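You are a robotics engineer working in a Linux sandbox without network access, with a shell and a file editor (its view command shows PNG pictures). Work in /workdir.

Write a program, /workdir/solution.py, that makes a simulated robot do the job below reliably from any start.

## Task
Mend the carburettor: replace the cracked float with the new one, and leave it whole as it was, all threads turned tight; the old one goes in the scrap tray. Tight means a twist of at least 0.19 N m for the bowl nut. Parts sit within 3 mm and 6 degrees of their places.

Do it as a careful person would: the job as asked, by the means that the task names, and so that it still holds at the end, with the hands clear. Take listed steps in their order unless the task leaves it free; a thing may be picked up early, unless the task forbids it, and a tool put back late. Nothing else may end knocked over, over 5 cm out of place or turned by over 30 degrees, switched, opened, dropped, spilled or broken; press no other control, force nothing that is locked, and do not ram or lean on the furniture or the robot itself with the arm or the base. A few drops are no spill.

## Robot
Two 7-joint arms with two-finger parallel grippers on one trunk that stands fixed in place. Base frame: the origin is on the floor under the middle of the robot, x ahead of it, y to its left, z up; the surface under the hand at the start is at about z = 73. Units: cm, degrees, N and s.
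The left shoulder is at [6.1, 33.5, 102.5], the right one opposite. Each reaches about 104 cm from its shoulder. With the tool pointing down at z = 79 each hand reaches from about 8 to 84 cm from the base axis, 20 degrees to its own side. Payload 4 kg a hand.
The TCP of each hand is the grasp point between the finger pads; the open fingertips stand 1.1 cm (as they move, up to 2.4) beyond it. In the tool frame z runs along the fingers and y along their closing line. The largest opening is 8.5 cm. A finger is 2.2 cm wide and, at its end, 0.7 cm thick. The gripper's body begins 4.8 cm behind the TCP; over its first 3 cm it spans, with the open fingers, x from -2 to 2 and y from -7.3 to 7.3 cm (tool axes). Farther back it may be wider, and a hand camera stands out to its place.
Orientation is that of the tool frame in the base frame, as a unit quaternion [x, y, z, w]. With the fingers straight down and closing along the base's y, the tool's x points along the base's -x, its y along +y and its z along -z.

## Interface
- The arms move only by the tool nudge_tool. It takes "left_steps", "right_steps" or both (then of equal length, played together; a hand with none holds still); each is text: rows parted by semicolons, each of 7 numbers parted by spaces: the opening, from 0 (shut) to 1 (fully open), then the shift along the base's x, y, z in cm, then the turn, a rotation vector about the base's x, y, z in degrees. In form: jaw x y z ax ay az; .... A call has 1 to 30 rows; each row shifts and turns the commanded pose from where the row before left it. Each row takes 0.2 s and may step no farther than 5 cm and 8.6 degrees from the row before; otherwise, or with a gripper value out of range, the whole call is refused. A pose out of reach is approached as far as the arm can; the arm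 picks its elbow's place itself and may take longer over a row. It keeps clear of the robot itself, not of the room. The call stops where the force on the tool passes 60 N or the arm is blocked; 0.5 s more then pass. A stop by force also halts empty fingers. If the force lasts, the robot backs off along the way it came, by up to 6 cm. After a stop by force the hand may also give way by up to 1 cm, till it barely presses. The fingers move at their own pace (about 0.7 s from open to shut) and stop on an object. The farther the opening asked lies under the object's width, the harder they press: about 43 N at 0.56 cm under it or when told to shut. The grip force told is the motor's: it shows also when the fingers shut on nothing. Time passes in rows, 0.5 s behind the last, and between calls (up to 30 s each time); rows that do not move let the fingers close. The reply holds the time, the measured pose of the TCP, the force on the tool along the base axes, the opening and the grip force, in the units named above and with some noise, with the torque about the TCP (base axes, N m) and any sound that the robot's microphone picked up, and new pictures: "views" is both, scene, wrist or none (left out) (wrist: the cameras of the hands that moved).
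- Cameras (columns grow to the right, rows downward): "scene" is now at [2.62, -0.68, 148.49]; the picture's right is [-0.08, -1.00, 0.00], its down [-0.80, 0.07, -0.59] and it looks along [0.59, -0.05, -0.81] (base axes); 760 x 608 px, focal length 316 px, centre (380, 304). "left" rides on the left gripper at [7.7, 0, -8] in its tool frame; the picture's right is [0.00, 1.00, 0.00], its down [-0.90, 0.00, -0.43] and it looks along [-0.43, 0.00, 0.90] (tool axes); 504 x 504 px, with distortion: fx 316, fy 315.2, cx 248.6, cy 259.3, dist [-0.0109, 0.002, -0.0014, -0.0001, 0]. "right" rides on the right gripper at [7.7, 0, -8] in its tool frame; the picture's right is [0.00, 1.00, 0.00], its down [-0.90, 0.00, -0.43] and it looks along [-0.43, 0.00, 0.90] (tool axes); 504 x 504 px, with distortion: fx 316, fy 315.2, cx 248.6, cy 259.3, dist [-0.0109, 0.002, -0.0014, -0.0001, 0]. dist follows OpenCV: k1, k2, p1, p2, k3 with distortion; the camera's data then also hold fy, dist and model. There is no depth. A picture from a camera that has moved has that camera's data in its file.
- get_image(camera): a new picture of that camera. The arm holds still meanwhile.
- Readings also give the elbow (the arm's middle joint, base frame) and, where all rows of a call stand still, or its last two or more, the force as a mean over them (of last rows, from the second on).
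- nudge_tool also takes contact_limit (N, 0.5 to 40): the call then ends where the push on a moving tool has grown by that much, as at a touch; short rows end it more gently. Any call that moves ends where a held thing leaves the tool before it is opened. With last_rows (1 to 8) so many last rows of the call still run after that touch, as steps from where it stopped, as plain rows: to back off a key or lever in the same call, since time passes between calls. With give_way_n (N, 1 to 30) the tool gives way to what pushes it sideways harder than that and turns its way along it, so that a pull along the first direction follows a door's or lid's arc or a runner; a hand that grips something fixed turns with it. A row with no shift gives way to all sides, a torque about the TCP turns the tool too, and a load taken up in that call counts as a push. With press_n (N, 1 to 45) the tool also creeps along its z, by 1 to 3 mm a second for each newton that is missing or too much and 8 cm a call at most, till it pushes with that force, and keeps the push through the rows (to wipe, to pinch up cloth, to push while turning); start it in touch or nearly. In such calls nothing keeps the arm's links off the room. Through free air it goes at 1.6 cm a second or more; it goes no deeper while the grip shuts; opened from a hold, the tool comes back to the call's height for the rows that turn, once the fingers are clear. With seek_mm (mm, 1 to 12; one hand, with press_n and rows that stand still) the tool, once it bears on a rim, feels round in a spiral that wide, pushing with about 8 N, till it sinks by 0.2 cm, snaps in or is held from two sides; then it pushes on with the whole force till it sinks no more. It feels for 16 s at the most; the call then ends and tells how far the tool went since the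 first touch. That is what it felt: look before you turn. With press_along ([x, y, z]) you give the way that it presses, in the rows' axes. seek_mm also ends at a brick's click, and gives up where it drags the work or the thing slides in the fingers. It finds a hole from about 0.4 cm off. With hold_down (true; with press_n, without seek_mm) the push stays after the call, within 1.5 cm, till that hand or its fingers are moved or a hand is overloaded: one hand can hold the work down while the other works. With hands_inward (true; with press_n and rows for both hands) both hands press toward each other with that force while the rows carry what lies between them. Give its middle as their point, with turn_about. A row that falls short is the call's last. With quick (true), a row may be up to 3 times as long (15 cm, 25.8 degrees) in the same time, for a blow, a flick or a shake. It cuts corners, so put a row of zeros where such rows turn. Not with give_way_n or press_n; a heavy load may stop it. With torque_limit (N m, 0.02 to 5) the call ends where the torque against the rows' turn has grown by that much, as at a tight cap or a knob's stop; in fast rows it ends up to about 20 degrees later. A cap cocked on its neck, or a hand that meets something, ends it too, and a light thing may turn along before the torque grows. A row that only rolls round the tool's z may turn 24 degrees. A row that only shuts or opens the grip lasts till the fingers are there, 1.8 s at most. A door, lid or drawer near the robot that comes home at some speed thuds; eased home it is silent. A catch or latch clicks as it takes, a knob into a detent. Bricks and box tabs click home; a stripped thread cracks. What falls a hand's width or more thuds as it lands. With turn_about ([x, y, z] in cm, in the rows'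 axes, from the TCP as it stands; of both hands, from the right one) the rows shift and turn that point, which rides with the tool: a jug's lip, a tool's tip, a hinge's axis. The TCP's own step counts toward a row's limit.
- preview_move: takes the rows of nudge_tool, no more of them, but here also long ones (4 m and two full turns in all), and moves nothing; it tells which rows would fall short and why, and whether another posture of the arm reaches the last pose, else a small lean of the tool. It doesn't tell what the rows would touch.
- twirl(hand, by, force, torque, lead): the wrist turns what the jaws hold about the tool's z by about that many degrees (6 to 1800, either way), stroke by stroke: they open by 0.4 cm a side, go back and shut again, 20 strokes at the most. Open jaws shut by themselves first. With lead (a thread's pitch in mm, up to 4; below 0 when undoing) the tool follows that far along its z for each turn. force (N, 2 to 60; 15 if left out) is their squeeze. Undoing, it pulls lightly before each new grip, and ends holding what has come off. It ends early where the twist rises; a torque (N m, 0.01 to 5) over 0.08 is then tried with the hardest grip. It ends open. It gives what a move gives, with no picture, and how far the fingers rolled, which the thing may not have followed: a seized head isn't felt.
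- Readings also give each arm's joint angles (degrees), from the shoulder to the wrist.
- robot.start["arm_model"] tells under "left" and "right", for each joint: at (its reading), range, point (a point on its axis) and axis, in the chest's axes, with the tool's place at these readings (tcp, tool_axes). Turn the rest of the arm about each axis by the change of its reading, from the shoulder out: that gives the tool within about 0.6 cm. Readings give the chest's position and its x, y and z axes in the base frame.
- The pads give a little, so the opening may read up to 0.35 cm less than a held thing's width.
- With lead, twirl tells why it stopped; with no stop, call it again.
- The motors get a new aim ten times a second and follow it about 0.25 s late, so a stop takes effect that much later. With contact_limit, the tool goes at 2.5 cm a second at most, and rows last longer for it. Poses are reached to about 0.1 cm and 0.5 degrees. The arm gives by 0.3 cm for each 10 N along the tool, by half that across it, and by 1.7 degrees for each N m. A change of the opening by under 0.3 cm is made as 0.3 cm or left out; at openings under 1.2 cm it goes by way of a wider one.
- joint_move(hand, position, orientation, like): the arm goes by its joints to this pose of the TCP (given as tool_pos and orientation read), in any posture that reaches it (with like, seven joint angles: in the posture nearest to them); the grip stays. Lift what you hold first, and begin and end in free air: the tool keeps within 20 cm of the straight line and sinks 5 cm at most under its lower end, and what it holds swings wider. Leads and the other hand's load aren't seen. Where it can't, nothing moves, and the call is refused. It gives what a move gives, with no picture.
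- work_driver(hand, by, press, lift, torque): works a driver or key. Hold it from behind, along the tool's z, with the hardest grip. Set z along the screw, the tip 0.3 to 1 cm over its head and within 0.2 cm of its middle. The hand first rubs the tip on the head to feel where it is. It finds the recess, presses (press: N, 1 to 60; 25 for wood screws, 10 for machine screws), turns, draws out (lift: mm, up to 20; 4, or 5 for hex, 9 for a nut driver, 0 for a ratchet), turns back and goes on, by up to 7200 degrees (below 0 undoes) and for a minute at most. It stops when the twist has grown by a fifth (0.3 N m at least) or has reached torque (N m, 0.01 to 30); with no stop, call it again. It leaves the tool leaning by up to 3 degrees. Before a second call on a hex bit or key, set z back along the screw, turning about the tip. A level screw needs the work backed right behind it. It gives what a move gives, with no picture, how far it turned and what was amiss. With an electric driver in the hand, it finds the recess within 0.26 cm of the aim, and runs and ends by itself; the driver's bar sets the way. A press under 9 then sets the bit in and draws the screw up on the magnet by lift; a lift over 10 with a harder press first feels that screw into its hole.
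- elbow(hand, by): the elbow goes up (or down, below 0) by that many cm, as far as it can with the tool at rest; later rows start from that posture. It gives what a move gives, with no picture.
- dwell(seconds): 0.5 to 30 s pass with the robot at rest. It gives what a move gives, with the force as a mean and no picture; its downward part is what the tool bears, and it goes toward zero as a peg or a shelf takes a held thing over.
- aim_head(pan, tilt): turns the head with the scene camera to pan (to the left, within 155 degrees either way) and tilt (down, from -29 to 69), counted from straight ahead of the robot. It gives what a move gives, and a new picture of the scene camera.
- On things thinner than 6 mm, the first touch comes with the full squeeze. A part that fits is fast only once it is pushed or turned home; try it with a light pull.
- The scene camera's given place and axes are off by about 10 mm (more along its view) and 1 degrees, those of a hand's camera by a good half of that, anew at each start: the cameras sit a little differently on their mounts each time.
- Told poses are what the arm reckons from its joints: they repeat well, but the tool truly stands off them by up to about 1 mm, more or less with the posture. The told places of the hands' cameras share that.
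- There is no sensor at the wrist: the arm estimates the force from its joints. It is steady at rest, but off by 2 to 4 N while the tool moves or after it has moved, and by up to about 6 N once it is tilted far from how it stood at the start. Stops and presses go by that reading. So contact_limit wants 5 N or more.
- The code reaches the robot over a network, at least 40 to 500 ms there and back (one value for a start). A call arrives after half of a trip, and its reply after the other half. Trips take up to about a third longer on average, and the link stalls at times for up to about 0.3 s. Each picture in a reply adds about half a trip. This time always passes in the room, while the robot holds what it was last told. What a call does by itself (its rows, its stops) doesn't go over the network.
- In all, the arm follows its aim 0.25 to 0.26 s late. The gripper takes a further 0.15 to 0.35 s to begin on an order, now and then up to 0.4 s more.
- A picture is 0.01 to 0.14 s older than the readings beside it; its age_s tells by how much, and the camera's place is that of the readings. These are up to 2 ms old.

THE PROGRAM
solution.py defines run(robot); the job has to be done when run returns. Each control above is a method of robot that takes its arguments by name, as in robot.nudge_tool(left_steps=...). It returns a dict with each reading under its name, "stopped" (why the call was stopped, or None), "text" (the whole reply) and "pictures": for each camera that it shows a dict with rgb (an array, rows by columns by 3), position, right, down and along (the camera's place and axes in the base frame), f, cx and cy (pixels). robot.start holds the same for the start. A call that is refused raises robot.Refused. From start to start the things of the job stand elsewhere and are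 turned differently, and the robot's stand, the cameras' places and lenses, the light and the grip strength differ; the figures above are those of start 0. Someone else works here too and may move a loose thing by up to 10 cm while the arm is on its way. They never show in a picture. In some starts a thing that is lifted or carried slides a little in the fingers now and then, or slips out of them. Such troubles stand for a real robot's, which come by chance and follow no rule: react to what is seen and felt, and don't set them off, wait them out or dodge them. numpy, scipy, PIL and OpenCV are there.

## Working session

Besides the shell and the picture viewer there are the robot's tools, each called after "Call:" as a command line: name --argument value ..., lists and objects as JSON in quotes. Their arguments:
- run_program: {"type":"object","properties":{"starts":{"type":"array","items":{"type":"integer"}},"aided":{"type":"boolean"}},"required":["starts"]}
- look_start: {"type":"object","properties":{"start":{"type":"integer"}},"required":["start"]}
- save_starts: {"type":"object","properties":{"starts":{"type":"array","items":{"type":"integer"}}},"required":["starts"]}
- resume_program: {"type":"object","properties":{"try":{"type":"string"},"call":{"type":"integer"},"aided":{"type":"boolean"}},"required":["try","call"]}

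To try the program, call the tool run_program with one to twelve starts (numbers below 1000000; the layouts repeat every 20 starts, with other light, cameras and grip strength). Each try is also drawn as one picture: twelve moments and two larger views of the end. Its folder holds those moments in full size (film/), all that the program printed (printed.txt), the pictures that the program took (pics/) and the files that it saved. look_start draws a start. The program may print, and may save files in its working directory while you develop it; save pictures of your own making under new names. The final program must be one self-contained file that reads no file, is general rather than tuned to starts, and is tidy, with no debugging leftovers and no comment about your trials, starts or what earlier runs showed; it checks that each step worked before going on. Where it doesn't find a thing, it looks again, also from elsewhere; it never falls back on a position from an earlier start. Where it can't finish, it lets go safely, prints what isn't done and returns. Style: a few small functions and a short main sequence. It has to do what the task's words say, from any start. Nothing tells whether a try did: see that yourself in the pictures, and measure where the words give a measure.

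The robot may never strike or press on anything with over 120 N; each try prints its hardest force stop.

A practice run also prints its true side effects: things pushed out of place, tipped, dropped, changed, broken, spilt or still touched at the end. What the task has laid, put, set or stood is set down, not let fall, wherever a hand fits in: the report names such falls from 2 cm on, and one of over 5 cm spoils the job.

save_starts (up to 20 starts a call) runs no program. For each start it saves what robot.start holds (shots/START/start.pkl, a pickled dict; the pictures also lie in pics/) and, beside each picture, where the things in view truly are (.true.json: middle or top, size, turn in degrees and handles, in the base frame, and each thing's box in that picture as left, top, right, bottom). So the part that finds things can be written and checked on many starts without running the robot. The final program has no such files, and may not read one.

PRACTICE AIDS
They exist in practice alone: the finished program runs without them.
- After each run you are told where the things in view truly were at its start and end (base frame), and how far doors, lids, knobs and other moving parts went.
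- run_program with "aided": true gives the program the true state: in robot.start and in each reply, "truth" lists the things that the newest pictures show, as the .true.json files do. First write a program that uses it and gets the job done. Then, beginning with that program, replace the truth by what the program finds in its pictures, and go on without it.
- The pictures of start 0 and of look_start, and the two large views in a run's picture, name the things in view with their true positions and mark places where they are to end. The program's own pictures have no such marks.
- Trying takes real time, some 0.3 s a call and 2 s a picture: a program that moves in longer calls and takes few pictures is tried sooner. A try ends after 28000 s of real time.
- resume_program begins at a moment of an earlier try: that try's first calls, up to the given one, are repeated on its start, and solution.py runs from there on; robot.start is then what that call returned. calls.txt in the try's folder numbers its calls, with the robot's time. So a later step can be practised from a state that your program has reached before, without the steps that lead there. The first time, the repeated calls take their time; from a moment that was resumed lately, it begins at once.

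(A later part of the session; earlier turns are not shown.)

View /tmp/m.png

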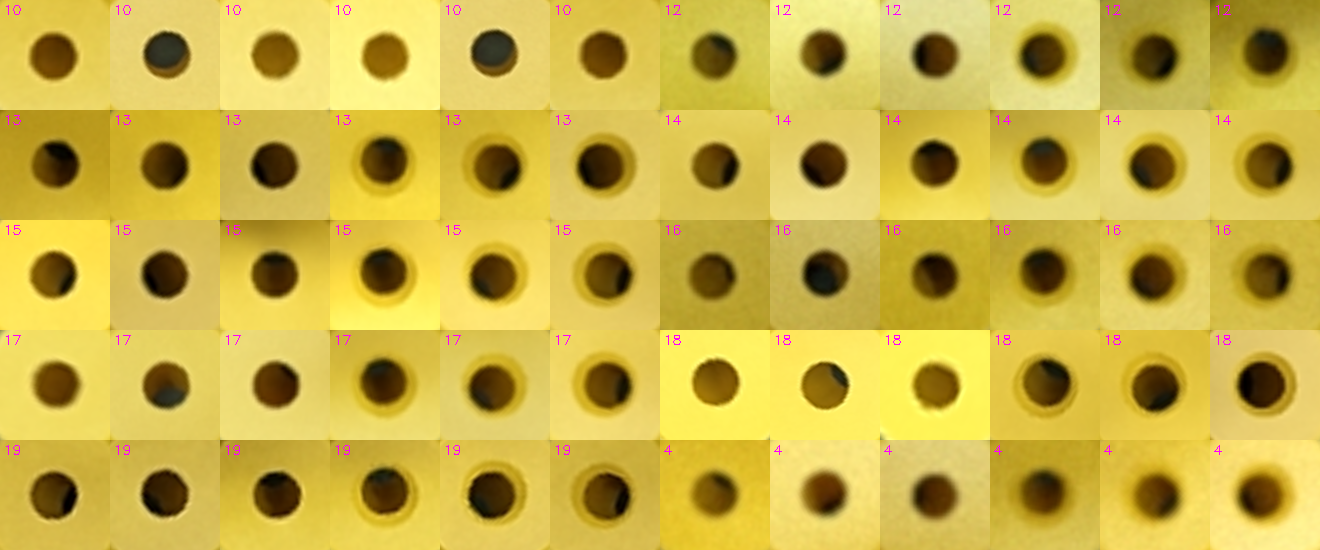

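```bash
cd /workdir; ls; ls dev runs; wc -l dev/p*.py; cat dev/build.sh; cat dev/p0_head.py dev/p1_vision.py
```

```text
dev
pics
runs
shots
solution.py
start0
dev:
base.py
build.sh
drop.py
e1.py
ed.py
ev.py
evn.py
harness.py
mech.py
mont.py
motion.py
old
p0_head.py
p1_vision.py
p2_hand.py
p3_job.py
show.py
sum.py
t1.py
t2.py
t3.py
t4.py
v.py
vision.py
x.py

runs:
002_start0
003_start0
004_start0
005_start0
006_start0
007_start0
008_start0
009_start0
010_start0
011_start0
012_start0
013_start1
013_start10
013_start18
013_start8
014_start1
014_start10
014_start18
015_start1
015_start10
015_start8
016_start1
016_start2
017_start1
017_start2
018_start1
018_start2
019_start1
019_start3
019_start4
019_start5
019_start6
019_start7
019_start8
019_start9
020_start9
021_start0
022_start0
023_start0
023_start1
023_start2
024_start0
025_start2
026_start2
027_start2
028_start3
028_start4
028_start5
028_start6
028_start7
029_start3
030_start7
031_start10
031_start11
031_start8
031_start9
032_start10
032_start12
032_start13
032_start14
032_start15
032_start16
032_start17
032_start18
032_start19
032_start4
   76 dev/p0_head.py
  172 dev/p1_vision.py
  115 dev/p2_hand.py
  375 dev/p3_job.py
  738 total
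#!/bin/bash
cd /workdir; cat dev/p0_head.py dev/p1_vision.py dev/p2_hand.py dev/p3_job.py "$@" > solution.py; python3 -m py_compile solution.py; rm -rf __pycache__; wc -l solution.py
"""Replace the carburettor's cracked float. Lengths are in cm, angles in degrees."""
from collections import namedtuple

import cv2
import numpy as np
from scipy.optimize import least_squares
from scipy.spatial.transform import Rotation

# outline: (radius, height) about the middle; seat: height of the middle over the bench when set on the stem;
# tint: lowest and highest (log red/green, log blue/green), counted from the bench's colour.
Part = namedtuple("Part", "name outline hole seat tint")
RING = ((1.85, -1.05), (2.0, -0.85), (2.0, 0.85), (1.85, 1.05))
NUT = Part("bowl nut", ((0.9, -0.7), (1.37, -0.42), (1.37, 0.7)), 0.44, 11.2, ((0.1, -4), (0.95, -0.03)))
BOWL = Part("float bowl", ((2.7, -2.2), (2.7, 1.7), (2.38, 2.2)), 0.47, 7.7, ((0.1, -0.1), (0.45, 0.3)))
BAFFLE = Part("jet baffle", ((1.14, -0.5), (1.14, 0.5)), 0.48, 8.9, ((0.12, -0.4), (0.5, 0.2)))
OLD = Part("cracked float", RING, 0.58, 7.15, ((0.36, -0.7), (1.1, 0.15)))
NEW = Part("new float", RING, 0.58, 7.15, ((0.1, -4), (0.95, -0.2)))
BENCH_TINT = ((-0.13, -0.13), (0.11, 0.11))
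TRAY_TINT = ((1.15, -0.7), (4, 0.9))

STEM_TOP = 11.15    # over the bench
BODY_TOP = 5.6
BODY_RADIUS = 3.2
CLEAR = 17          # height of the TCP at which the empty hand passes over everything
HOVER = 4.5         # from where the hand takes a last look to where it grips
NUT_TIGHT = 10.6    # height of the nut's middle when it is run down
TORQUE = 0.28       # N m
FAINT, LIKELY, SURE = 0.25, 0.35, 0.55   # scores of a match
TRAY_FLOOR = 0.4
TRAY_RIM = 2.4
TRAY_AREA = 95
WIDEST = 8.5        # opening of the jaws
FINGER = 2.4        # from the TCP to the tips of shut fingers
WRIST = 31          # from the wrist to the TCP
REACH = 70.5        # from the shoulder to the wrist
CAMERA = np.array([7.7, 0.0, -8.0])
UP = np.array([0.0, 0.0, 1.0])
LEANS = np.arange(-55, 36, 5)
RANDOM = np.random.default_rng(0)

Place = namedtuple("Place", "centre axis score")
# offset: the part's middle in the tool frame; upright: the lean of the hand at which the part stands upright.
Grip = namedtuple("Grip", "yaw lean offset upright")


class Trouble(Exception):
    """The job cannot go on."""


class Retry(Exception):
    """This attempt at moving a part came to nothing."""


def unit(v):
    return v / (np.linalg.norm(v, axis=-1, keepdims=True) + 1e-9)


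def apart(a, b):
    """Horizontal distance."""
    return np.linalg.norm((np.asarray(a)[..., :2] - np.asarray(b)[..., :2]), axis=-1)


def ring(radius, z=0.0, n=24):
    angle = np.arange(n) * 2 * np.pi / n
    return np.c_[radius * np.cos(angle), radius * np.sin(angle), np.full(n, z)]


def radius(part):
    return max(r for r, _ in part.outline)


def standing(part, axis=UP):
    """Height of the part's middle over its lowest point."""
    up = np.clip(np.asarray(axis)[..., 2], -1, 1)
    return np.max([r * np.sqrt(1 - up ** 2) - h * up for r, h in part.outline], axis=0)


# ---------------------------------------------------------------- seeing

def log_colour(rgb):
    log = np.log(cv2.GaussianBlur(rgb.astype(np.float32), (0, 0), 0.7) + 6)
    red, green, blue = cv2.split(log)
    return cv2.merge([red - green, blue - green, 0.35 * log.mean(2)])


def sample(image, pixels):
    flat = pixels.reshape(len(pixels), -1, 2).astype(np.float32)
    return cv2.remap(image, flat, None, cv2.INTER_LINEAR).reshape(pixels.shape[:-1] + image.shape[2:])


class View:
    """A hand camera's picture. All views of one camera share mount, its error as a turn and a shift."""

    def __init__(self, picture, mount, bench_colour):
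        self.mount = mount
        self.eye = np.array(picture["position"])
        self.axes = np.array([picture[key] for key in ("right", "down", "along")])
        self.focal = np.array([picture["f"], picture.get("fy", picture["f"])])
        self.middle = np.array([picture["cx"], picture["cy"]])
        self.dist = np.array(picture.get("dist", np.zeros(5)), float)
        self.image = log_colour(picture["rgb"]) - bench_colour
        self.glare = picture["rgb"][..., :2].min(2) > 225

    def mask(self, tint):
        """Where the picture has that colour; glare may be brass."""
        within = ((self.image[..., :2] > tint[0]) & (self.image[..., :2] < tint[1])).all(2)
        return np.float32(np.maximum(within, 0.8 * self.glare * (tint is NUT.tint)))

    def project(self, points):
        turn = Rotation.from_rotvec(self.mount[:3]).as_matrix() @ self.axes
        x, y, z = np.moveaxis((points - self.eye) @ turn.T + self.mount[3:], -1, 0)
        x, y = x / np.maximum(z, 0.5), y / np.maximum(z, 0.5)
        k1, k2, p1, p2, k3 = self.dist
        r = np.minimum(x * x + y * y, 3)
        gain = 1 + r * (k1 + r * (k2 + r * k3))
        bent = [x * gain + 2 * p1 * x * y + p2 * (r + 2 * x * x), y * gain + p1 * (r + 2 * y * y) + 2 * p2 * x * y]
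        return np.stack(bent, -1) * self.focal + self.middle


def placed(points, centres, axes):
    """Points given in a part's own axes, for each of its poses."""
    side = unit(np.cross(axes, [0.62, 0.35, 0.7]))
    return centres[:, None] + points @ np.stack([side, np.cross(axes, side), axes], 1)


def silhouettes(view, part, centres, axes, n=40):
    """For each pose, n evenly spaced pixels round the part's silhouette."""
    shell = view.project(placed(np.vstack([ring(r, h, 30) for r, h in part.outline]), centres, axes))
    farthest = (shell @ ring(1, n=30)[np.arange(31) % 30, :2].T).argmax(1)
    corners = np.take_along_axis(shell, farthest[..., None], 1)
    way = np.cumsum(np.linalg.norm(np.diff(corners, axis=1, prepend=corners[:, :1]), axis=2) + 1e-4, 1)
    row = 2 * np.arange(len(centres))[:, None]
    way, steps = (row + way / way[:, -1:]).ravel(), row + (np.arange(n) + 0.5) / n
    return np.stack([np.interp(steps, way, corners[..., k].ravel()) for k in (0, 1)], -1)


def rim(view, mask, loop, gap, inward):
    """How well closed loops of pixels follow an edge of the picture that has the part's colour on one side."""
    along = unit(np.roll(loop, -1, 1) - np.roll(loop, 1, 1))
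    outward = along @ [[0, -1], [1, 0]]
    outward *= np.sign((outward * (loop - loop.mean(1, keepdims=True))).sum((1, 2)))[:, None, None]

    def change(step):
        return np.linalg.norm(sample(view.image, loop + step) - sample(view.image, loop - step), axis=2)

    edge = np.maximum(change(gap * outward) - 0.5 * change(gap * along), 0) ** 1.5
    return (sample(mask, loop - inward * (gap + 1) * outward) * edge / (edge + 0.02)).mean(1)


def agreement(view, mask, part, centres, axes, slack):
    """From 0 to 1, how well the view shows the part in each pose, give or take slack."""
    sight = view.eye - centres
    gap = np.maximum(1.2, slack * view.focal[0] / np.linalg.norm(sight, axis=1))[:, None, None]
    outline = silhouettes(view, part, centres, axes)
    middle = outline.mean(1, keepdims=True)
    filled = sample(mask, middle + 0.7 * (outline - middle)).mean(1)
    facing = (unit(sight) * axes).sum(1)
    end = axes if part is BOWL else axes * np.sign(facing)[:, None]
    hole = placed(ring(part.hole, part.outline[-1][1], 12), centres, end)
    share = 0.25 * np.clip(3 * np.abs(facing) - 0.6, 0, 1)
    edges = (1 - share) * rim(view, mask, outline, gap, 1) + share * rim(view, mask, view.project(hole), gap, -1)
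    return edges * (0.5 + 0.5 * filled)


def scorer(views, part):
    masks = [view.mask(part.tint) for view in views]
    return lambda *poses: np.mean([agreement(view, mask, part, *poses) for view, mask in zip(views, masks)], 0)


def match(score, part, centres, axes, slack, free=(1, 1, 1, 1)):
    """The pose that scores best, climbing from many guesses; free tells which of x, y, z and tilt may change."""
    scores = score(centres, axes, slack)
    for slack, keep in zip(np.geomspace(slack, 0.03, 10), (96, 48, 32, 16, 12, 8, 6, 4, 2, 2)):
        best = np.argsort(-scores)[:keep]
        noise = slack * RANDOM.normal(size=(len(best), 1200 // keep, 6)) * RANDOM.random((1, 1200 // keep, 1))
        noise[:, 0] = 0
        centres = (centres[best, None] + 1.5 * noise[..., :3] * free[:3]).reshape(-1, 3)
        axes = unit(axes[best, None] + 2 * noise[..., 3:] * free[3] / radius(part)).reshape(-1, 3)
        scores = score(centres, axes, slack)
        best = scores.reshape(len(best), -1).argmax(1) + np.arange(len(best)) * noise.shape[1]
        centres, axes, scores = centres[best], axes[best], scores[best]
    best = scores.argmax()
    return Place(centres[best], axes[best], scores[best])


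def tinted(views, tint, points):
    """For each view and point, how much of the colour the view shows there."""
    return np.array([sample(view.mask(tint), view.project(points)) for view in views])


def scattered(centre, spread, n):
    return centre + RANDOM.uniform(-1, 1, (n, 3)) * spread


def likeliest(views, part, centres, axes, n=3000):
    """Those of the poses where the views show most of the part's colour."""
    body = np.vstack([ring(0.75 * radius(part), h, 4) for _, h in (part.outline[0], part.outline[-1])])
    share = tinted(views, part.tint, placed(body, centres, axes)).mean((0, 2))
    best = np.argsort(-share - 0.2 * RANDOM.random(len(share)))[:n]
    return centres[best], axes[best]


def spot_nut(views, spot):
    """The nut on top of the bowl, near the spot."""
    nut, bowl = scorer(views, NUT), scorer(views, BOWL)

    def score(centres, axes, slack):
        return 1.2 * np.sqrt(nut(centres, axes, slack) * bowl(centres - (NUT_TIGHT - BOWL.seat) * UP, axes, slack))

    centres = scattered(spot + NUT_TIGHT * UP, (16, 16, 2), 30000)
    return match(score, NUT, *likeliest(views, NUT, centres, np.tile(UP, (len(centres), 1))), 0.5, (1, 1, 1, 0))


def spot_part(views, spot, part, base, whole, n=30000):
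    """The part near the spot, lying any way up on the bench or caught on the carburettor.
    What looked like it in the views of the whole carburettor, with the part still on the stem, is something else."""
    now, before = scorer(views, part), scorer(whole, part)

    def score(centres, axes, slack):
        decoy = 0 if part is NEW else np.maximum(before(centres, axes, slack) - 0.2, 0)
        in_body = (apart(centres, base) < BODY_RADIUS) & (centres[:, 2] < base[2] + BODY_TOP)
        return now(centres, axes, slack) - decoy * (apart(centres, base) > 1.5) - in_body

    tilted = unit(RANDOM.normal(size=(n, 3)))
    kinds = np.stack([np.tile(UP, (n, 1)), np.tile(-UP, (n, 1)), unit(tilted * [1, 1, 0]), tilted])
    axes = kinds[RANDOM.choice(4, n, p=(0.4, 0.1, 0.25, 0.25)), np.arange(n)]
    centres = scattered(spot, 13, n)
    centres[:, 2] = base[2] + standing(part, axes) + RANDOM.uniform(0, 0.6, n)
    if apart(spot, base) < 8:
        centres[:n // 5] = scattered(base + 7.5 * UP, (4, 4, 6), n // 5)
        centres[:n // 50] = scattered(base + (part.seat + 1) * UP, (0.3, 0.3, 1.5), n // 50)
    return match(score, part, *likeliest(views, part, centres, axes), 0.4)


def spot_tray(views, spot):
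    """The middle of the tray's floor; the score is 1 where all views show the whole tray."""
    cells = spot + np.dstack([*np.mgrid[-25:25:0.25, -25:25:0.25], np.full((200, 200), TRAY_RIM)])
    seen = 0
    for view in views:
        hull = np.zeros(view.image.shape[:2], np.uint8)
        blobs = cv2.findContours(np.uint8(view.mask(TRAY_TINT)), cv2.RETR_EXTERNAL, cv2.CHAIN_APPROX_SIMPLE)[0]
        if blobs:
            cv2.fillConvexPoly(hull, cv2.convexHull(max(blobs, key=cv2.contourArea)), 1)
        seen = seen + sample(hull, view.project(cells))
    inside = cells[seen == seen.max()]
    score = min(len(inside) / 16 / TRAY_AREA, 1) * seen.max() / len(views)
    return Place(inside.mean(0) - (TRAY_RIM - TRAY_FLOOR) * UP, UP, score ** 2)
```

```bash
cd /workdir; cat dev/p2_hand.py dev/p3_job.py
```

```text
# ---------------------------------------------------------------- moving

def attitude(yaw, lean):
    """Fingers down, leaning toward the yaw; the camera is on the side away from it."""
    return Rotation.from_euler("ZY", np.stack([yaw, 180 - np.asarray(lean)], -1), degrees=True)


class Hand:
    """One arm. A pose is x, y, z of the TCP, yaw and lean."""

    def __init__(self, robot, side):
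        self.robot, self.side = robot, side
        self.sign = 1 if side == "left" else -1
        self.shoulder = np.array([6.1, 33.5 * self.sign, 102.5])
        self.opening, self.held_width = WIDEST, 0
        self.mount, self.bench_colour = np.zeros(6), None
        self.read(robot.start)

    def read(self, reply):
        self.stopped = reply["stopped"] or ""
        self.tcp = np.array(reply[self.side + "_tool_pos"])
        self.turn = Rotation.from_quat(reply[self.side + "_orientation"])
        self.width = reply[self.side + "_gripper_width"]
        x, y, z = self.turn.as_matrix().T
        yaw, self.lean = np.degrees([np.arctan2(-y[0], y[1]), np.arctan2(-x[2], -z[2])])
        self.twist = 172 - reply[self.side + "_joint angles"][-1]
        self.yaw = yaw + 360 * round((self.yaw_for(self.tcp, self.twist) - yaw) / 360)
        if self.held_width and (self.width < self.held_width - 0.6 or "left the tool" in self.stopped):
            self.held_width = 0
            raise Retry("it slipped out of the fingers")

    def play(self, rows, **options):
        """Rows of shift and turn, at the present opening."""
        text = "; ".join(" ".join(f"{v:.4f}" for v in (self.opening / WIDEST, *row)) for row in rows)
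        self.read(self.robot.nudge_tool(**{self.side + "_steps": text}, **options))

    def yaw_for(self, point, twist):
        """The wrist's range is a twist of about 20 to 300 from the arm's own direction."""
        return np.degrees(np.arctan2(point[1] - self.shoulder[1], point[0] - self.shoulder[0])) + self.sign * twist

    def move(self, point, yaw=None, lean=None, step=3.0, **options):
        """Go straight there; tell whether the hand arrived."""
        start = np.array([*self.tcp, self.yaw, self.lean])
        goal = np.array([*point, self.yaw if yaw is None else yaw, self.lean if lean is None else lean])
        n = int(max(np.linalg.norm((goal - start)[:3]) / step, np.hypot(*(goal - start)[3:]) / 7.5)) + 1
        path = np.linspace(start, goal, n + 1)
        turns = Rotation.concatenate([self.turn, attitude(path[1:, 3], path[1:, 4])])
        rows = np.c_[np.diff(path[:, :3], axis=0), (turns[1:] * turns[:-1].inv()).as_rotvec(degrees=True)]
        for first in range(0, n, 30):
            self.play(rows[first:first + 30], **options)
            if self.stopped:
                return False
        return np.linalg.norm(self.tcp - point) < 0.3 and (turns[-1] * self.turn.inv()).magnitude() < 0.04

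    def travel(self, point, yaw, lean, height):
        """Up to the height and across to over the point."""
        if self.tcp[2] < height - 0.5:
            self.move([*self.tcp[:2], height])
        return self.move([*point[:2], height], yaw, lean)

    def lower(self, z, step=0.15):
        """Down to z or to a touch."""
        self.move([*self.tcp[:2], z], step=step, contact_limit=6)

    def jaws(self, opening):
        if opening != self.opening:
            self.opening, self.held_width = min(opening, WIDEST), 0
            self.play(np.zeros((2, 6)))

    def roll(self, angle):
        n = int(abs(angle) / 18) + 1
        self.play([[0, 0, 0, 0, 0, angle / n]] * n)

    def is_fast(self, pull):
        """Whether the gripped thing stays put when the hand tries to rise that far."""
        before = self.tcp[2]
        self.play([[0, 0, pull, 0, 0, 0], [0] * 6, [0] * 6])
        risen = self.tcp[2] - before
        self.play([[0, 0, -pull, 0, 0, 0]])
        return risen < pull / 4

    def overreach(self, points, turns):
        """How far the wrist would be too far out, too near the body or too nearly straight."""
        fingers = turns.apply(UP)
        arm = points - WRIST * fingers - self.shoulder
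        length, outward = np.linalg.norm(arm, axis=1), (unit(arm * [1, 1, 0]) * fingers).sum(1)
        return np.maximum([length - REACH, 32 - length, 16 - arm[:, 0], 3 * (outward - 0.55)], 0).sum(0)

    def within_reach(self, point):
        """The nearest point at that height which the hand reaches pointing down."""
        most = np.sqrt(REACH ** 2 - (point[2] + WRIST - self.shoulder[2]) ** 2)
        return point - max(apart(point, self.shoulder) - most, 0) * unit((point - self.shoulder) * [1, 1, 0])

    def view(self):
        picture = self.robot.get_image(camera=self.side)["pictures"][self.side]
        if self.bench_colour is None:
            self.bench_colour = np.median(log_colour(picture["rgb"])[50:320, 100:400], (0, 1))
        return View(picture, self.mount, self.bench_colour)

    def look(self, spot, height, twists=(50, 170, 290)):
        """Views of the spot from several sides, with the TCP at that height."""
        self.jaws(WIDEST)
        views = []
        for twist in sorted(twists, reverse=self.twist > 180):
            yaw = self.yaw_for(spot, twist)
            point = self.within_reach(np.array([*spot[:2], height]) + attitude(yaw, 0).apply([2, 0, 0]))
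            self.travel(point, yaw, 0, height)
            views.append(self.view())
        return views

    def park(self):
        point = [32, 45 * self.sign, 108]
        self.move(point, self.yaw_for(point, 40), 0)


# ---------------------------------------------------------------- planning grips

def hand_points(opening):
    """Points on the fingers, the gripper's body and its camera, in the tool frame."""
    half = opening / 2
    quarter = [(1.1, half + 0.5, 2), (1.1, half + 0.9, 0.3), (1.2, half + 1.8, -2), (2, 6.5, -4.8), (2, 1.5, -4.8), (4, 3, -9)]
    body = [(i * x, j * y, z) for x, y, z in quarter for i in (-1, 1) for j in (-1, 1)]
    return np.vstack([body, CAMERA + ring(2.4, 1.5, 4), CAMERA + ring(2.4, -1.5, 4)])


def crowding(views, base, tcps, turns, opening):
    """For each pose of the hand, how much of it is in the bench, the carburettor or room not seen to be empty."""
    points = tcps[:, None] + hand_points(opening) @ turns.inv().as_matrix()
    height = points[..., 2] - base[2]
    on_stem = (apart(tcps, base) < 3) & (tcps[:, 2] > base[2] + 7)
    top = np.where(on_stem, BODY_TOP, STEM_TOP + 0.5)[:, None]
    inside = np.clip(np.minimum(BODY_RADIUS + 0.2 - apart(points, base), top - height), 0, None) + np.clip(-height, 0, None)
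    unseen = (1 - tinted(views, BENCH_TINT, points).max(0)) * (height < 12) * ~on_stem[:, None]
    return (10 * inside + unseen).sum(1)


def attitudes(hand, point, leans):
    """All yaws with these leans, and a small cost for the less handy ones."""
    twists, leans = (a.ravel() for a in np.meshgrid(np.arange(40, 281, 10), leans))
    return hand.yaw_for(point, twists), leans, np.abs(twists - 180) / 200


def grip_offset(part, axis, leans):
    """Where in the tool frame the part's middle should be, for the fingers to stay clear of what it rests on."""
    sin, cos = np.sin(np.radians(leans)), np.cos(np.radians(leans))
    overlap = np.minimum((standing(part, axis) - 0.12 - (1.1 - np.abs(sin)) * np.abs(sin)) / cos, 0.7)
    return np.c_[sin, 0 * sin, np.interp(2 * radius(part), (2.8, 4, 5.4), (2.37, 2.25, 2.02)) - overlap]


def plan_grip(hand, base, views, part, place, daring):
    """The best grip across the part's round side; daring lets other grips have a turn."""
    yaws, leans, cost = attitudes(hand, place.centre, LEANS)
    turns, offsets = attitude(yaws, leans), grip_offset(part, place.axis, leans)
    tcps, axes = place.centre - turns.apply(offsets), turns.inv().apply(place.axis)
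    uprights = np.degrees(np.arctan2(-axes[:, 0], -axes[:, 2]))
    cost += np.abs(leans) / 8 + np.abs(uprights - uprights.clip(LEANS[0], LEANS[-1])) / 4 + 80 * axes[:, 1] ** 2
    for back in (0, HOVER):
        cost += crowding(views, base, tcps - back * turns.apply(UP), turns, 2 * radius(part) + 1.6)
    cost += 20 * hand.overreach(np.c_[tcps[:, :2], np.full(len(tcps), base[2] + CLEAR)], turns)
    best = np.argmin(cost + daring * RANDOM.random(len(cost)))
    return Grip(yaws[best], leans[best], offsets[best], uprights[best])


def plan_release(hand, base, views, part, grip, centre, play):
    """The hand's pose with the part at the centre, as near upright as may be, give or take play."""
    leans = np.clip(grip.upright + np.arange(-play, play + 1, 5), LEANS[0], LEANS[-1])
    yaws, leans, cost = attitudes(hand, centre, leans)
    turns = attitude(yaws, leans)
    tcps = centre - turns.apply(grip.offset)
    cost += np.abs(leans - grip.upright) + crowding(views, base, tcps + UP * 0.5, turns, 2 * radius(part) + 1)
    cost += 20 * hand.overreach(np.c_[tcps[:, :2], np.full(len(tcps), base[2] + CLEAR)], turns)
    best = np.argmin(cost)
    return tcps[best], yaws[best], leans[best]


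# ---------------------------------------------------------------- the job

def search(name, spots, look, judge):
    """Look at the spots in turn till judge is sure; give its best place and the views of it."""
    best = (Place(None, None, 0), None)
    for spot in spots:
        for _ in range(2):
            views = look(spot)
            place = judge(views, spot)
            if place.score > best[0].score:
                best = place, views
            if place.score < FAINT or apart(place.centre, spot) < 5:
                break
            spot = np.array([*place.centre[:2], spot[2]])
        if best[0].score > SURE:
            break
    if best[0].score < LIKELY:
        raise Trouble(f"the {name} was not found")
    return best


def round_about(middle, first):
    """The first spot, then a grid of spots round the middle, the nearest ones first."""
    grid = [middle + (x, y, 0) for x in (-17, 0, 15) for y in (-16, 0, 16)]
    grid = sorted((spot for spot in grid if apart(spot, first) > 3), key=lambda spot: apart(spot, first))
    return [np.array([*first[:2], middle[2]])] + grid


def find_carburettor(hand):
    """Roughly where its stem meets the bench. The views face one way, so that the camera's error is the same in each."""
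    def look(spot):
        return [view for y in (-6, 6) for view in hand.look(spot + (0, y, 0), spot[2] + 30, (180,))]

    ahead = np.array([58.0, 0.0, 73.0])
    return search("carburettor", round_about(ahead, ahead), look, spot_nut)[0].centre - NUT_TIGHT * UP


def calibrate(views, mount, nut, spread):
    """Correct the camera's mount and the nut's x and y till all views agree; tell whether they do."""
    free = (1, 1, spread > 1, 0)
    guesses = scattered(nut, (spread, spread, 0), 900), np.tile(UP, (900, 1))
    places = [match(scorer([view], NUT), NUT, *guesses, spread / 5, free) for view in views]
    pixels = [view.project(place.centre) for view, place in zip(views, places)]

    def errors(x):
        mount[:], nut[:2] = x[:6], x[6:]
        misses = [(view.project(nut) - p) * place.score for view, p, place in zip(views, pixels, places)]
        return np.r_[np.ravel(misses), x[:3] / 0.02, x[3:6] / 0.8]

    misses = errors(least_squares(errors, np.r_[mount, nut[:2]], loss="soft_l1").x)
    return np.median(np.abs(misses)) < 1.5 and np.median([place.score for place in places]) > SURE


class Job:
    def __init__(self, hand, base):
        self.hand, self.base = hand, base
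        self.seen = {}
        self.facing = dict.fromkeys((NUT, BOWL, BAFFLE, OLD, NEW), UP)
        self.daring = 0

    def over(self, height):
        return self.base + height * UP

    def to_stem(self, height, opening, twist=180):
        """Fingers down on the stem's axis with the TCP at that height over the bench."""
        hand = self.hand
        hand.jaws(opening)
        if apart(hand.tcp, self.base) > 1:
            hand.travel(self.base, hand.yaw_for(self.base, twist), 0, self.base[2] + CLEAR)
        if not any(hand.move(self.over(height), hand.yaw_for(self.base, twist), 0, step=1.5) for _ in range(3)):
            raise Trouble("the hand cannot get at the stem")

    def feel_nut(self):
        """The height of the nut's top."""
        self.to_stem(CLEAR, 0)
        self.hand.lower(self.base[2] + STEM_TOP - 0.5, step=0.1)
        if not self.hand.stopped:
            raise Trouble("the nut was not felt")
        top = self.hand.tcp[2] - FINGER
        self.hand.move(self.hand.tcp + 2 * UP)
        return top

    def look(self, spot):
        return self.hand.look(spot, self.base[2] + CLEAR)

    def measure(self):
        """Find the stem's axis, the bench's height and the camera's error from views of the nut and a touch."""
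        hand, nut = self.hand, self.over(NUT_TIGHT)
        views = hand.look(self.base - (6, 0, 0), self.base[2] + 26) + hand.look(self.base, self.base[2] + CLEAR, (30, 120, 210, 300))
        self.whole = views[3:]
        calibrate(views, hand.mount, nut, 2.5)
        self.base[:2] = nut[:2]
        self.nut_top = self.feel_nut()
        nut[2] = self.nut_top - standing(NUT)
        if not (calibrate(views, hand.mount, nut, 1.5) and calibrate(views, hand.mount, nut, 0.3)):
            raise Trouble("the nut's place could not be measured")
        self.base = nut - NUT_TIGHT * UP
        self.seen = {thing: self.base for thing in (NUT, BOWL, BAFFLE, OLD, NEW, "tray")}

    def find(self, part):
        """The part's place, made exact where it is level on the bench or on its seat, and the views of it.
        Where its two faces look alike, it is taken to face as it was left."""
        place, views = search(part.name, round_about(self.base, self.seen[part]), self.look,
                              lambda views, spot: spot_part(views, spot, part, self.base, self.whole))
        centre, axis, score = place
        self.seen[part] = centre
        telling = part is BOWL or (part is NUT and abs(axis[2]) < 0.7)
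        if not telling and axis @ self.facing[part] < 0:
            axis = -axis
        level = self.base[2] + (part.seat if apart(centre, self.base) < 0.5 else standing(part))
        if abs(axis[2]) > 0.94 and abs(level - centre[2]) < 0.35:
            axis, centre = np.sign(axis[2]) * UP, np.array([*centre[:2], level])
        return Place(centre, UP if axis[2] > 0.99 else axis, score), views

    def find_tray(self):
        place, views = search("scrap tray", round_about(self.base, self.seen["tray"]), self.look, spot_tray)
        self.seen["tray"] = place.centre
        return place.centre, views

    def find_room(self):
        """A clear spot of the bench in front of the carburettor."""
        for middle in ((-16, 0, 0), (-16, 12, 0), (-16, -12, 0)):
            views = self.look(self.base + middle)
            spots = scattered(self.base + middle, (8, 12, 0), 1500)
            patch = np.vstack([ring(r) for r in (0.7, 2, 3.2, 4.4, 5.6)])
            clear = tinted(views, BENCH_TINT, spots[:, None] + patch).max(0).min(1) > 0.5
            spots = spots[clear & (apart(spots, self.base) > 13)]
            if len(spots):
                return spots[np.argmin(apart(spots, self.base - (8, 0, 0)))], views
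        raise Trouble("there is no clear spot on the bench")

    def take(self, part, place, grip):
        """Look once more from close by, then grip the part."""
        hand, turn, centre = self.hand, attitude(grip.yaw, grip.lean), place.centre
        hover = centre - turn.apply(grip.offset + HOVER * UP)
        hand.jaws(2 * radius(part) + 1.6)
        hand.travel(hover, grip.yaw, grip.lean, self.base[2] + CLEAR)
        if not hand.move(hover, grip.yaw, grip.lean, step=2):
            raise Retry("the hand did not get over it")
        guesses = scattered(centre, (0.8, 0.8, 0), 300), np.tile(place.axis, (300, 1))
        close = match(scorer([hand.view()], part), part, *guesses, 0.2, (1, 1, 0, 0))
        if close.score > SURE:
            centre = close.centre
        elif close.score < FAINT and not self.daring:
            raise Retry("it is no longer there")
        point = centre - turn.apply(grip.offset)
        hand.move(point - (HOVER - 1) * turn.apply(UP), grip.yaw, grip.lean)
        hand.move(point, grip.yaw, grip.lean, step=0.3, contact_limit=8)
        if np.linalg.norm(hand.tcp - point) > 0.5:
            raise Retry("something is in the fingers' way")
        hand.jaws(0)
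        if abs(hand.width - 2 * radius(part)) > 0.45:
            raise Retry("the fingers did not close on it")
        hand.held_width = hand.width
        hand.move(hand.tcp - 1.5 * turn.apply(UP) * (apart(centre, self.base) > 2) + 0.5 * UP, step=0.7)

    def put(self, part, grip, goal, views):
        """Carry the held part over the goal for its middle and lower it; tell whether it got down."""
        hand, on_stem = self.hand, apart(goal, self.base) < 1
        point, yaw, lean = plan_release(hand, self.base, views, part, grip, goal, 0 if on_stem else 25)
        hanging = np.linalg.norm(grip.offset) + np.hypot(radius(part), standing(part))
        if abs(grip.upright) < 1 and abs(grip.lean) < 1:
            hanging = max(grip.offset[2] + standing(part), FINGER)
        height = self.base[2] + STEM_TOP + 0.7 + hanging
        if not hand.travel(point, yaw, lean, height) and not hand.travel(point, yaw, lean, height):
            return False
        if not on_stem:
            hand.move(point + 5 * UP)
        hand.lower(point[2] - 0.6, step=0.15 if on_stem else 0.25)
        if on_stem and hand.tcp[2] > point[2] + 0.3:
            hand.play(np.zeros((2, 6)), press_n=8, seek_mm=4, press_along=[0, 0, -1])
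        return hand.tcp[2] < point[2] + (0.55 if on_stem else 1.4)

    def let_go(self):
        hand = self.hand
        hand.jaws(max(hand.width, 2) + 1)
        hand.move([*hand.tcp[:2], max(hand.tcp[2], self.base[2] + CLEAR - 1)])

    def shift(self, part, place, views, target):
        """One attempt to move the part to the target; from an awkward place it only goes to a clear spot,
        turned toward upright."""
        hand = self.hand
        grip = plan_grip(hand, self.base, views, part, place, self.daring)
        handy = place.axis[2] == 1 and abs(grip.lean) <= 25 and not 0.5 < apart(place.centre, self.base) < 8
        if handy and target == "stem":
            goal = self.over(part.seat)
        else:
            floor, views = self.find_tray() if handy and target == "tray" else self.find_room()
            goal = floor + standing(part) * UP
        try:
            self.take(part, place, grip)
            down = self.put(part, grip, goal, views)
            if not down:
                self.put(part, grip, place.centre, views)
        except Retry as reason:
            print(f"{part.name}: {reason}")
            down = False
        self.seen[part] = hand.tcp + hand.turn.apply(grip.offset)
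        self.facing[part] = (hand.turn * attitude(grip.yaw, grip.lean).inv()).apply(place.axis)
        self.daring = 0 if down else self.daring + 2
        self.let_go()

    def is_at(self, part, place, target):
        off_stem, lowest = apart(place.centre, self.base), place.centre[2] - standing(part, place.axis)
        if target == "stem":
            return place.axis[2] == 1 and off_stem < 0.4 and place.centre[2] < self.base[2] + part.seat + 0.45
        lying = off_stem > 6 and lowest < self.base[2] + 1.1
        return lying and (off_stem > 10 if target == "aside" else apart(place.centre, self.find_tray()[0]) < 4)

    def bring(self, part, target):
        """Move the part "aside", onto the "stem" or into the "tray", till it is seen to be there."""
        for _ in range(14):
            place, views = self.find(part)
            if self.is_at(part, place, target):
                return
            self.shift(part, place, views, target)
        raise Trouble(f"the {part.name} could not be brought to its place")

    def holds(self, part, height, pull):
        """Whether the part on the stem, gripped with the TCP at that height, withstands a light pull."""
        hand, opening = self.hand, 2 * radius(part) + 1.3
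        self.to_stem(height, opening)
        hand.jaws(0)
        fast = hand.width > radius(part) and hand.is_fast(pull)
        hand.jaws(opening)
        return fast

    def undo_nut(self):
        hand, loose = self.hand, 0
        for _ in range(24):
            self.to_stem(NUT_TIGHT + 1.9, 4, 165 - 125 * hand.sign)
            hand.jaws(0)
            hand.roll(250)
            loose = 0 if hand.is_fast(0.35) else loose + 1
            hand.jaws(4)
            if loose == 2:
                return
            hand.roll(-250)
        raise Trouble("the nut does not come undone")

    def press_baffle(self):
        """Push the baffle home with the fingertips on both sides of the stem; tell whether it holds."""
        hand, top = self.hand, BAFFLE.seat + standing(BAFFLE) + FINGER
        for extra in (0, 0.3):
            self.to_stem(top + 2.5, 1.4)
            hand.lower(self.base[2] + top - 0.5)
            hand.play(np.zeros((10, 6)), press_n=45)
            hand.play([[0, 0, -extra / 3, 0, 0, 0]] * 3)
            hand.play([[0, 0, 1, 0, 0, 0]] * 5)
            self.to_stem(top + 2.5, 1.4)
            if self.holds(BAFFLE, BAFFLE.seat + 2, 0.2):
                return True
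        return False

    def tighten_nut(self):
        """Run the nut down till the torque is reached twice running, then turn on till the hardest grip slides.
        Tell whether it is tight and as low as it was; if not, leave it loose."""
        hand, reached = self.hand, 0
        for _ in range(8):
            self.to_stem(NUT_TIGHT + 2.2, 4, 165)
            hand.read(hand.robot.twirl(hand=hand.side, by=1080, force=30, lead=1, torque=TORQUE))
            reached = reached + 1 if "torque asked for" in hand.stopped else 0
            if reached == 2:
                self.to_stem(NUT_TIGHT + 1.9, 4, 165)
                hand.jaws(0)
                hand.play([[0, 0, 0, 0, 0, -2]] * 25)
                self.let_go()
                if self.feel_nut() < self.nut_top + 0.15:
                    return True
                break
            if not reached and not self.holds(NUT, NUT_TIGHT + 1.9, 0.35):
                return False
        self.undo_nut()
        return False

    def fit(self, part, fasten):
        """Put the part on the stem and fasten it; if it takes no hold, turn it over and try again."""
        for _ in range(4):
            self.bring(part, "stem")
            if fasten():
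                return
            print(f"{part.name}: it takes no hold this way up")
            self.facing[part] = -UP
        raise Trouble(f"the {part.name} could not be fastened")

    def mend(self):
        self.measure()
        self.undo_nut()
        for part in (NUT, BOWL, BAFFLE):
            self.bring(part, "aside")
        self.bring(OLD, "tray")
        self.bring(NEW, "stem")
        self.fit(BAFFLE, self.press_baffle)
        self.bring(BOWL, "stem")
        self.fit(NUT, self.tighten_nut)
        self.bring(OLD, "tray")


def run(robot):
    hand, other = Hand(robot, "left"), Hand(robot, "right")
    try:
        other.park()
        base = find_carburettor(hand)
        if base[1] < -2:
            hand.park()
            hand = other
            base = find_carburettor(hand)
        Job(hand, base).mend()
        print("The carburettor is mended.")
    except (Trouble, robot.Refused) as reason:
        print(f"Not done: {reason}.")
    hand.jaws(WIDEST)
    hand.move([*hand.tcp[:2], max(hand.tcp[2], 92)])
    hand.park()
```

```bash
cd /workdir; cat dev/harness.py; echo ------; cat dev/drop.py; echo -----; cat dev/x.py; echo -----; cat dev/sum.py; echo ----; cat dev/ed.py; echo ----; cat dev/v.py
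```

```text
# ---- dev logging only
import pickle, time
np.set_printoptions(precision=2, suppress=True, linewidth=200)
LOG=[]; OUT=open('dev.txt','w'); NOW=[0]; CALLS=open('calls.log','w')
def say(*a): print('%4.0f'%NOW[0],*a,file=OUT,flush=True)
_run=run
class Spy:
    def __init__(s,r): s.r=r; s.start=r.start; s.Refused=r.Refused; s.last=None; s.n=0
    def __getattr__(s,n):
        def f(**k):
            rep=getattr(s.r,n)(**k); NOW[0]=rep.get('t',NOW[0])
            s.n+=1; sd=k.get('hand') or k.get('camera') or ('left' if 'left_steps' in k else 'right')
            if n!='get_image':
                rows=np.array([[float(x) for x in r.split()] for r in k[sd+'_steps'].split(';')]) if sd+'_steps' in k else np.zeros((1,7))
                R=Rotation.from_quat(rep[sd+'_orientation']).as_matrix()
                _print(s.n,'%.0f'%NOW[0],n[:5],len(rows),'j%.2f'%(rows[0,0]*8.5),rows[:,1:].sum(0),{a:b for a,b in k.items() if 'steps' not in a},'->',np.array(rep[sd+'_tool_pos']),'yaw %.0f'%np.degrees(np.arctan2(-R[0,1],R[1,1])),'z',R[:2,2],'w',rep[sd+'_gripper_width'],'F',rep[sd+'_ft_force'],'T',rep[sd+'_ft_torque'],'q7',rep[sd+'_joint angles'][-1],(rep['stopped'] or '')[:200],file=CALLS,flush=True)
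            if n=='get_image': s.last=rep
            else: s.rep=rep
            if rep.get('stopped') and 'contact' not in str(k): say('   stop',n,rep['stopped'][:110])
            if 'sound' in rep.get('text','') : say('   sound',[l for l in rep['text'].split('\n') if 'sound' in l])
            return rep
        return f
_view=Hand.view
def view(h):
    v=_view(h); r=h.robot.last; v.id=len(LOG); v.truth={t['name']:t for t in r.get('truth',[]) if 'centre' in t}
    LOG.append(dict(kind='view',pic=r['pictures'][h.side],mount=h.mount.copy(),ref=h.bench_colour,truth=v.truth)); return v
Hand.view=view
def true(views,name):
    return next((v.truth[name] for v in views[::-1] if name in v.truth),None)
def report(kind,views,name,pl,**k):
    t=true(views,name); LOG.append(dict(kind=kind,ids=[v.id for v in views],name=name,place=tuple(pl),truth=t,mount=views[0].mount.copy(),**k))
    say(kind,len(LOG)-1,name,'%.2f'%pl.score,pl.centre,'tilt %.0f'%np.degrees(np.arccos(np.clip(pl.axis[2],-1,1))),*(('err',pl.centre-t['centre'],t['tilt']) if t else ('unseen',)))
_part,_tray,_nut,_match=spot_part,spot_tray,spot_nut,match
def spot_part(views,spot,part,base,whole,**k): pl=_part(views,spot,part,base,whole,**k); report('part',views,part.name,pl,spot=spot,base=base.copy(),whole=[v.id for v in whole]); return pl
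def spot_tray(views,spot): pl=_tray(views,spot); report('tray',views,'scrap tray',pl,spot=spot); return pl
def spot_nut(views,spot): pl=_nut(views,spot); report('nut',views,'bowl nut',pl,spot=spot); return pl
_scorer=scorer
def scorer(views,part): f=_scorer(views,part); f.views=views; return f
def match(f,part,c,a,*k):
    pl=_match(f,part,c,a,*k)
    if len(c)==300: report('hover',f.views,part.name,pl)
    return pl
def traced(cls,name,after):
    f=getattr(cls,name)
    def g(s,*a,**k):
        r=f(s,*a,**k); after(s,r,*a); return r
    setattr(cls,name,g)
traced(Job,'measure',lambda s,r:(say('measure',s.hand.side,s.base,np.degrees(s.hand.mount[:3]),s.hand.mount[3:]),LOG.append(dict(kind='measure',base=s.base.copy(),side=s.hand.side,mount=s.hand.mount.copy(),nut_top=s.nut_top,whole=[v.id for v in s.whole]))))
traced(Job,'put',lambda s,r,part,grip,goal,views:say('put',part.name,r,'miss',s.hand.tcp+s.hand.turn.apply(grip.offset)-goal,'lean %.0f'%s.hand.lean))
traced(Job,'feel_nut',lambda s,r:say('nut top %.2f'%r))
_fast=Hand.is_fast
def is_fast(h,pull):
    z=h.tcp[2]; p=h.play; seen=[]
    def play(*a,**k): p(*a,**k); seen.append(h.tcp[2]-z)
    h.play=play; r=_fast(h,pull); del h.play; say('   pull %.2f'%seen[0],h.width,h.tcp); return r
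Hand.is_fast=is_fast
_grip=plan_grip
def plan_grip(h,base,views,part,place,daring):
    g=_grip(h,base,views,part,place,daring); say('grip twist %.0f lean %.0f up %.0f'%(h.sign*(g.yaw-h.yaw_for(place.centre,0)),g.lean,g.upright),g.offset); return g
_print=print
def print(*a,**k):
    if not k: say('PRINT',*a)
    _print(*a,**k)
def run(robot):
    try: (main if 'main' in globals() else _run)(Spy(robot))
    finally: pickle.dump(LOG,open('log.pkl','wb'))

def restore(robot,folder,side=None):
    log=pickle.load(open(f'/workdir/runs/{folder}/log.pkl','rb')); k,m=next((k,e) for k,e in enumerate(log) if e['kind']=='measure')
    hand=Hand(robot,m.get('side',side)); hand.mount[:]=log[k+1]['mount']; hand.bench_colour=log[k+1]['ref']; hand.opening=min(hand.width,WIDEST)
    job=Job(hand,m['base']); job.nut_top=m['base'][2]+11.3; job.whole=[]
    for i in range(k-4,k):
        v=View(log[i]['pic'],hand.mount,hand.bench_colour); v.id=len(LOG); LOG.append(log[i]); job.whole.append(v)
    LOG.append(dict(m,side=hand.side)); LOG.append(log[k+1])
    job.seen={thing: job.base for thing in (NUT, BOWL, BAFFLE, OLD, NEW, "tray")}
    return hand,job
------

# dev: let go of things in mid carry
import random as _r
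DROP=[None,0]; _take=Job.take; _play=Hand.play
def take(s,part,place,grip):
    DROP[0]=None; _take(s,part,place,grip)
    if _r.random()<PDROP and DROP[1]<MAXDROP: DROP[0]=NOW[0]+_r.uniform(.5,7)
def play(h,rows,**o):
    if h.held_width and DROP[0] is not None and not o:
        i=max(int((DROP[0]-NOW[0])/.22),0)
        if i<len(rows) or NOW[0]+.22*len(rows)+.6>DROP[0]:
            i=min(i,len(rows)-1); rows=list(rows[:i+3])[:28]; w=(h.width+1)/WIDEST; DROP[0]=None; DROP[1]+=1
            text="; ".join(" ".join(f"{v:.4f}" for v in (0 if k<i else min(w,1),*row)) for k,row in enumerate(rows))
            h.held_width=0; h.read(h.robot.nudge_tool(**{h.side+'_steps':text})); h.opening=w*WIDEST; _play(h,np.zeros((2,6)))
            raise Retry('DROP at %s'%h.tcp)
    _play(h,rows,**o)
Job.take=take; Hand.play=play
PDROP=.55; MAXDROP=9
-----
def mend(job):
    job.measure(); hand=job.hand
    for step in range(6):
        place,views=job.find(NEW)
        if step==0: place=Place(place.centre,-UP,1); job.facing[NEW]=-UP
        if step>=2 and place.axis[2]==1: break
        job.shift(NEW,place,views,'aside')
    for d in ((0,0,0),(2,1,0)):
        c=place.centre+d; c[2]=job.base[2]
        spot_part(job.look(c),c,NEW,job.base,job.whole)
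Job.mend=mend
-----
# brief of dev.txt: only the unusual lines
import sys,glob,re
import numpy as np
for d in [d for a in sys.argv[1:] for d in sorted(glob.glob(f'runs/{a}*'))]:
    print('==',d[5:]); pulls=[]
    for l in open(d+'/dev.txt'):
        l=l.rstrip(); w=l.split()
        m=re.search(r'(\d\.\d\d) \[.*tilt (\d+) err \[(.*)\] (\d+)',l)
        if w[1]=='pull': pulls.append(w[2]+('b' if float(w[3])<2.5 else '')); continue
        if m:
            sc=float(m[1]); e=np.array(m[3].split(),float); tt=int(m[4])
            if w[1]=='tray' and np.hypot(*e[:2])<4: continue
            if w[1]=='nut' and sc>.55 and np.abs(e).max()<2: continue
            if w[1] in('part','hover') and sc>.62 and np.hypot(*e[:2])<.25 and abs(e[2])<.32 and tt==0 and not ('bowl' in l and 'nut' not in l and int(m[2])>20): continue
        if w[1]=='grip' and abs(float(w[5]))<=15 and abs(float(w[7]))<=15: continue
        if w[1]=='put' and 'True' in l and np.abs(np.array(re.search(r'\[(.*)\]',l)[1].split(),float)).max()<.3: continue
        if 'torque asked' in l or 'held thing left' in l: continue
        print(l[:150])
    print('   pulls',' '.join(p for p in pulls if p!='0.00'),len(pulls))
----
def sub(f,a,b,n=1):
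    s=open(f).read(); assert s.count(a)>=1,(f,a); open(f,'w').write(s.replace(a,b) if n==0 else s.replace(a,b,n))
p0,p1,p2,p3,h=('dev/p0_head.py','dev/p1_vision.py','dev/p2_hand.py','dev/p3_job.py','dev/harness.py')
----
# usage: v.py run id id ... [r]  (r: rerun the matcher)
for f in ('p0_head','p1_vision','show'): exec(open(f'dev/{f}.py').read())
tiles=[]; rerun='r' in sys.argv; zoom=next((float(a[1:]) for a in sys.argv if a[0]=='z'),1.0)
for a in sys.argv[1:]:
    if '_start' in a: log=pickle.load(open(f'runs/{a}/log.pkl','rb')); continue
    if not a.isdigit(): continue
    e=log[int(a)]; V=[View(log[i]['pic'],e['mount'],log[i]['ref']) for i in e['ids']]; p=PARTS[e['name']]; pl=Place(*e['place'])
    if rerun and e['kind']=='part': pl=spot_part(V,e['spot'],p,e['base'],[View(log[i]['pic'],e['mount'],log[i]['ref']) for i in e['whole']]); print(a,pl,e['truth'])
    tiles+=[draw(v,log[i]['pic']['rgb'],p,pl,zoom=zoom) for v,i in zip(V,e['ids'])]
show(tiles,6)
```

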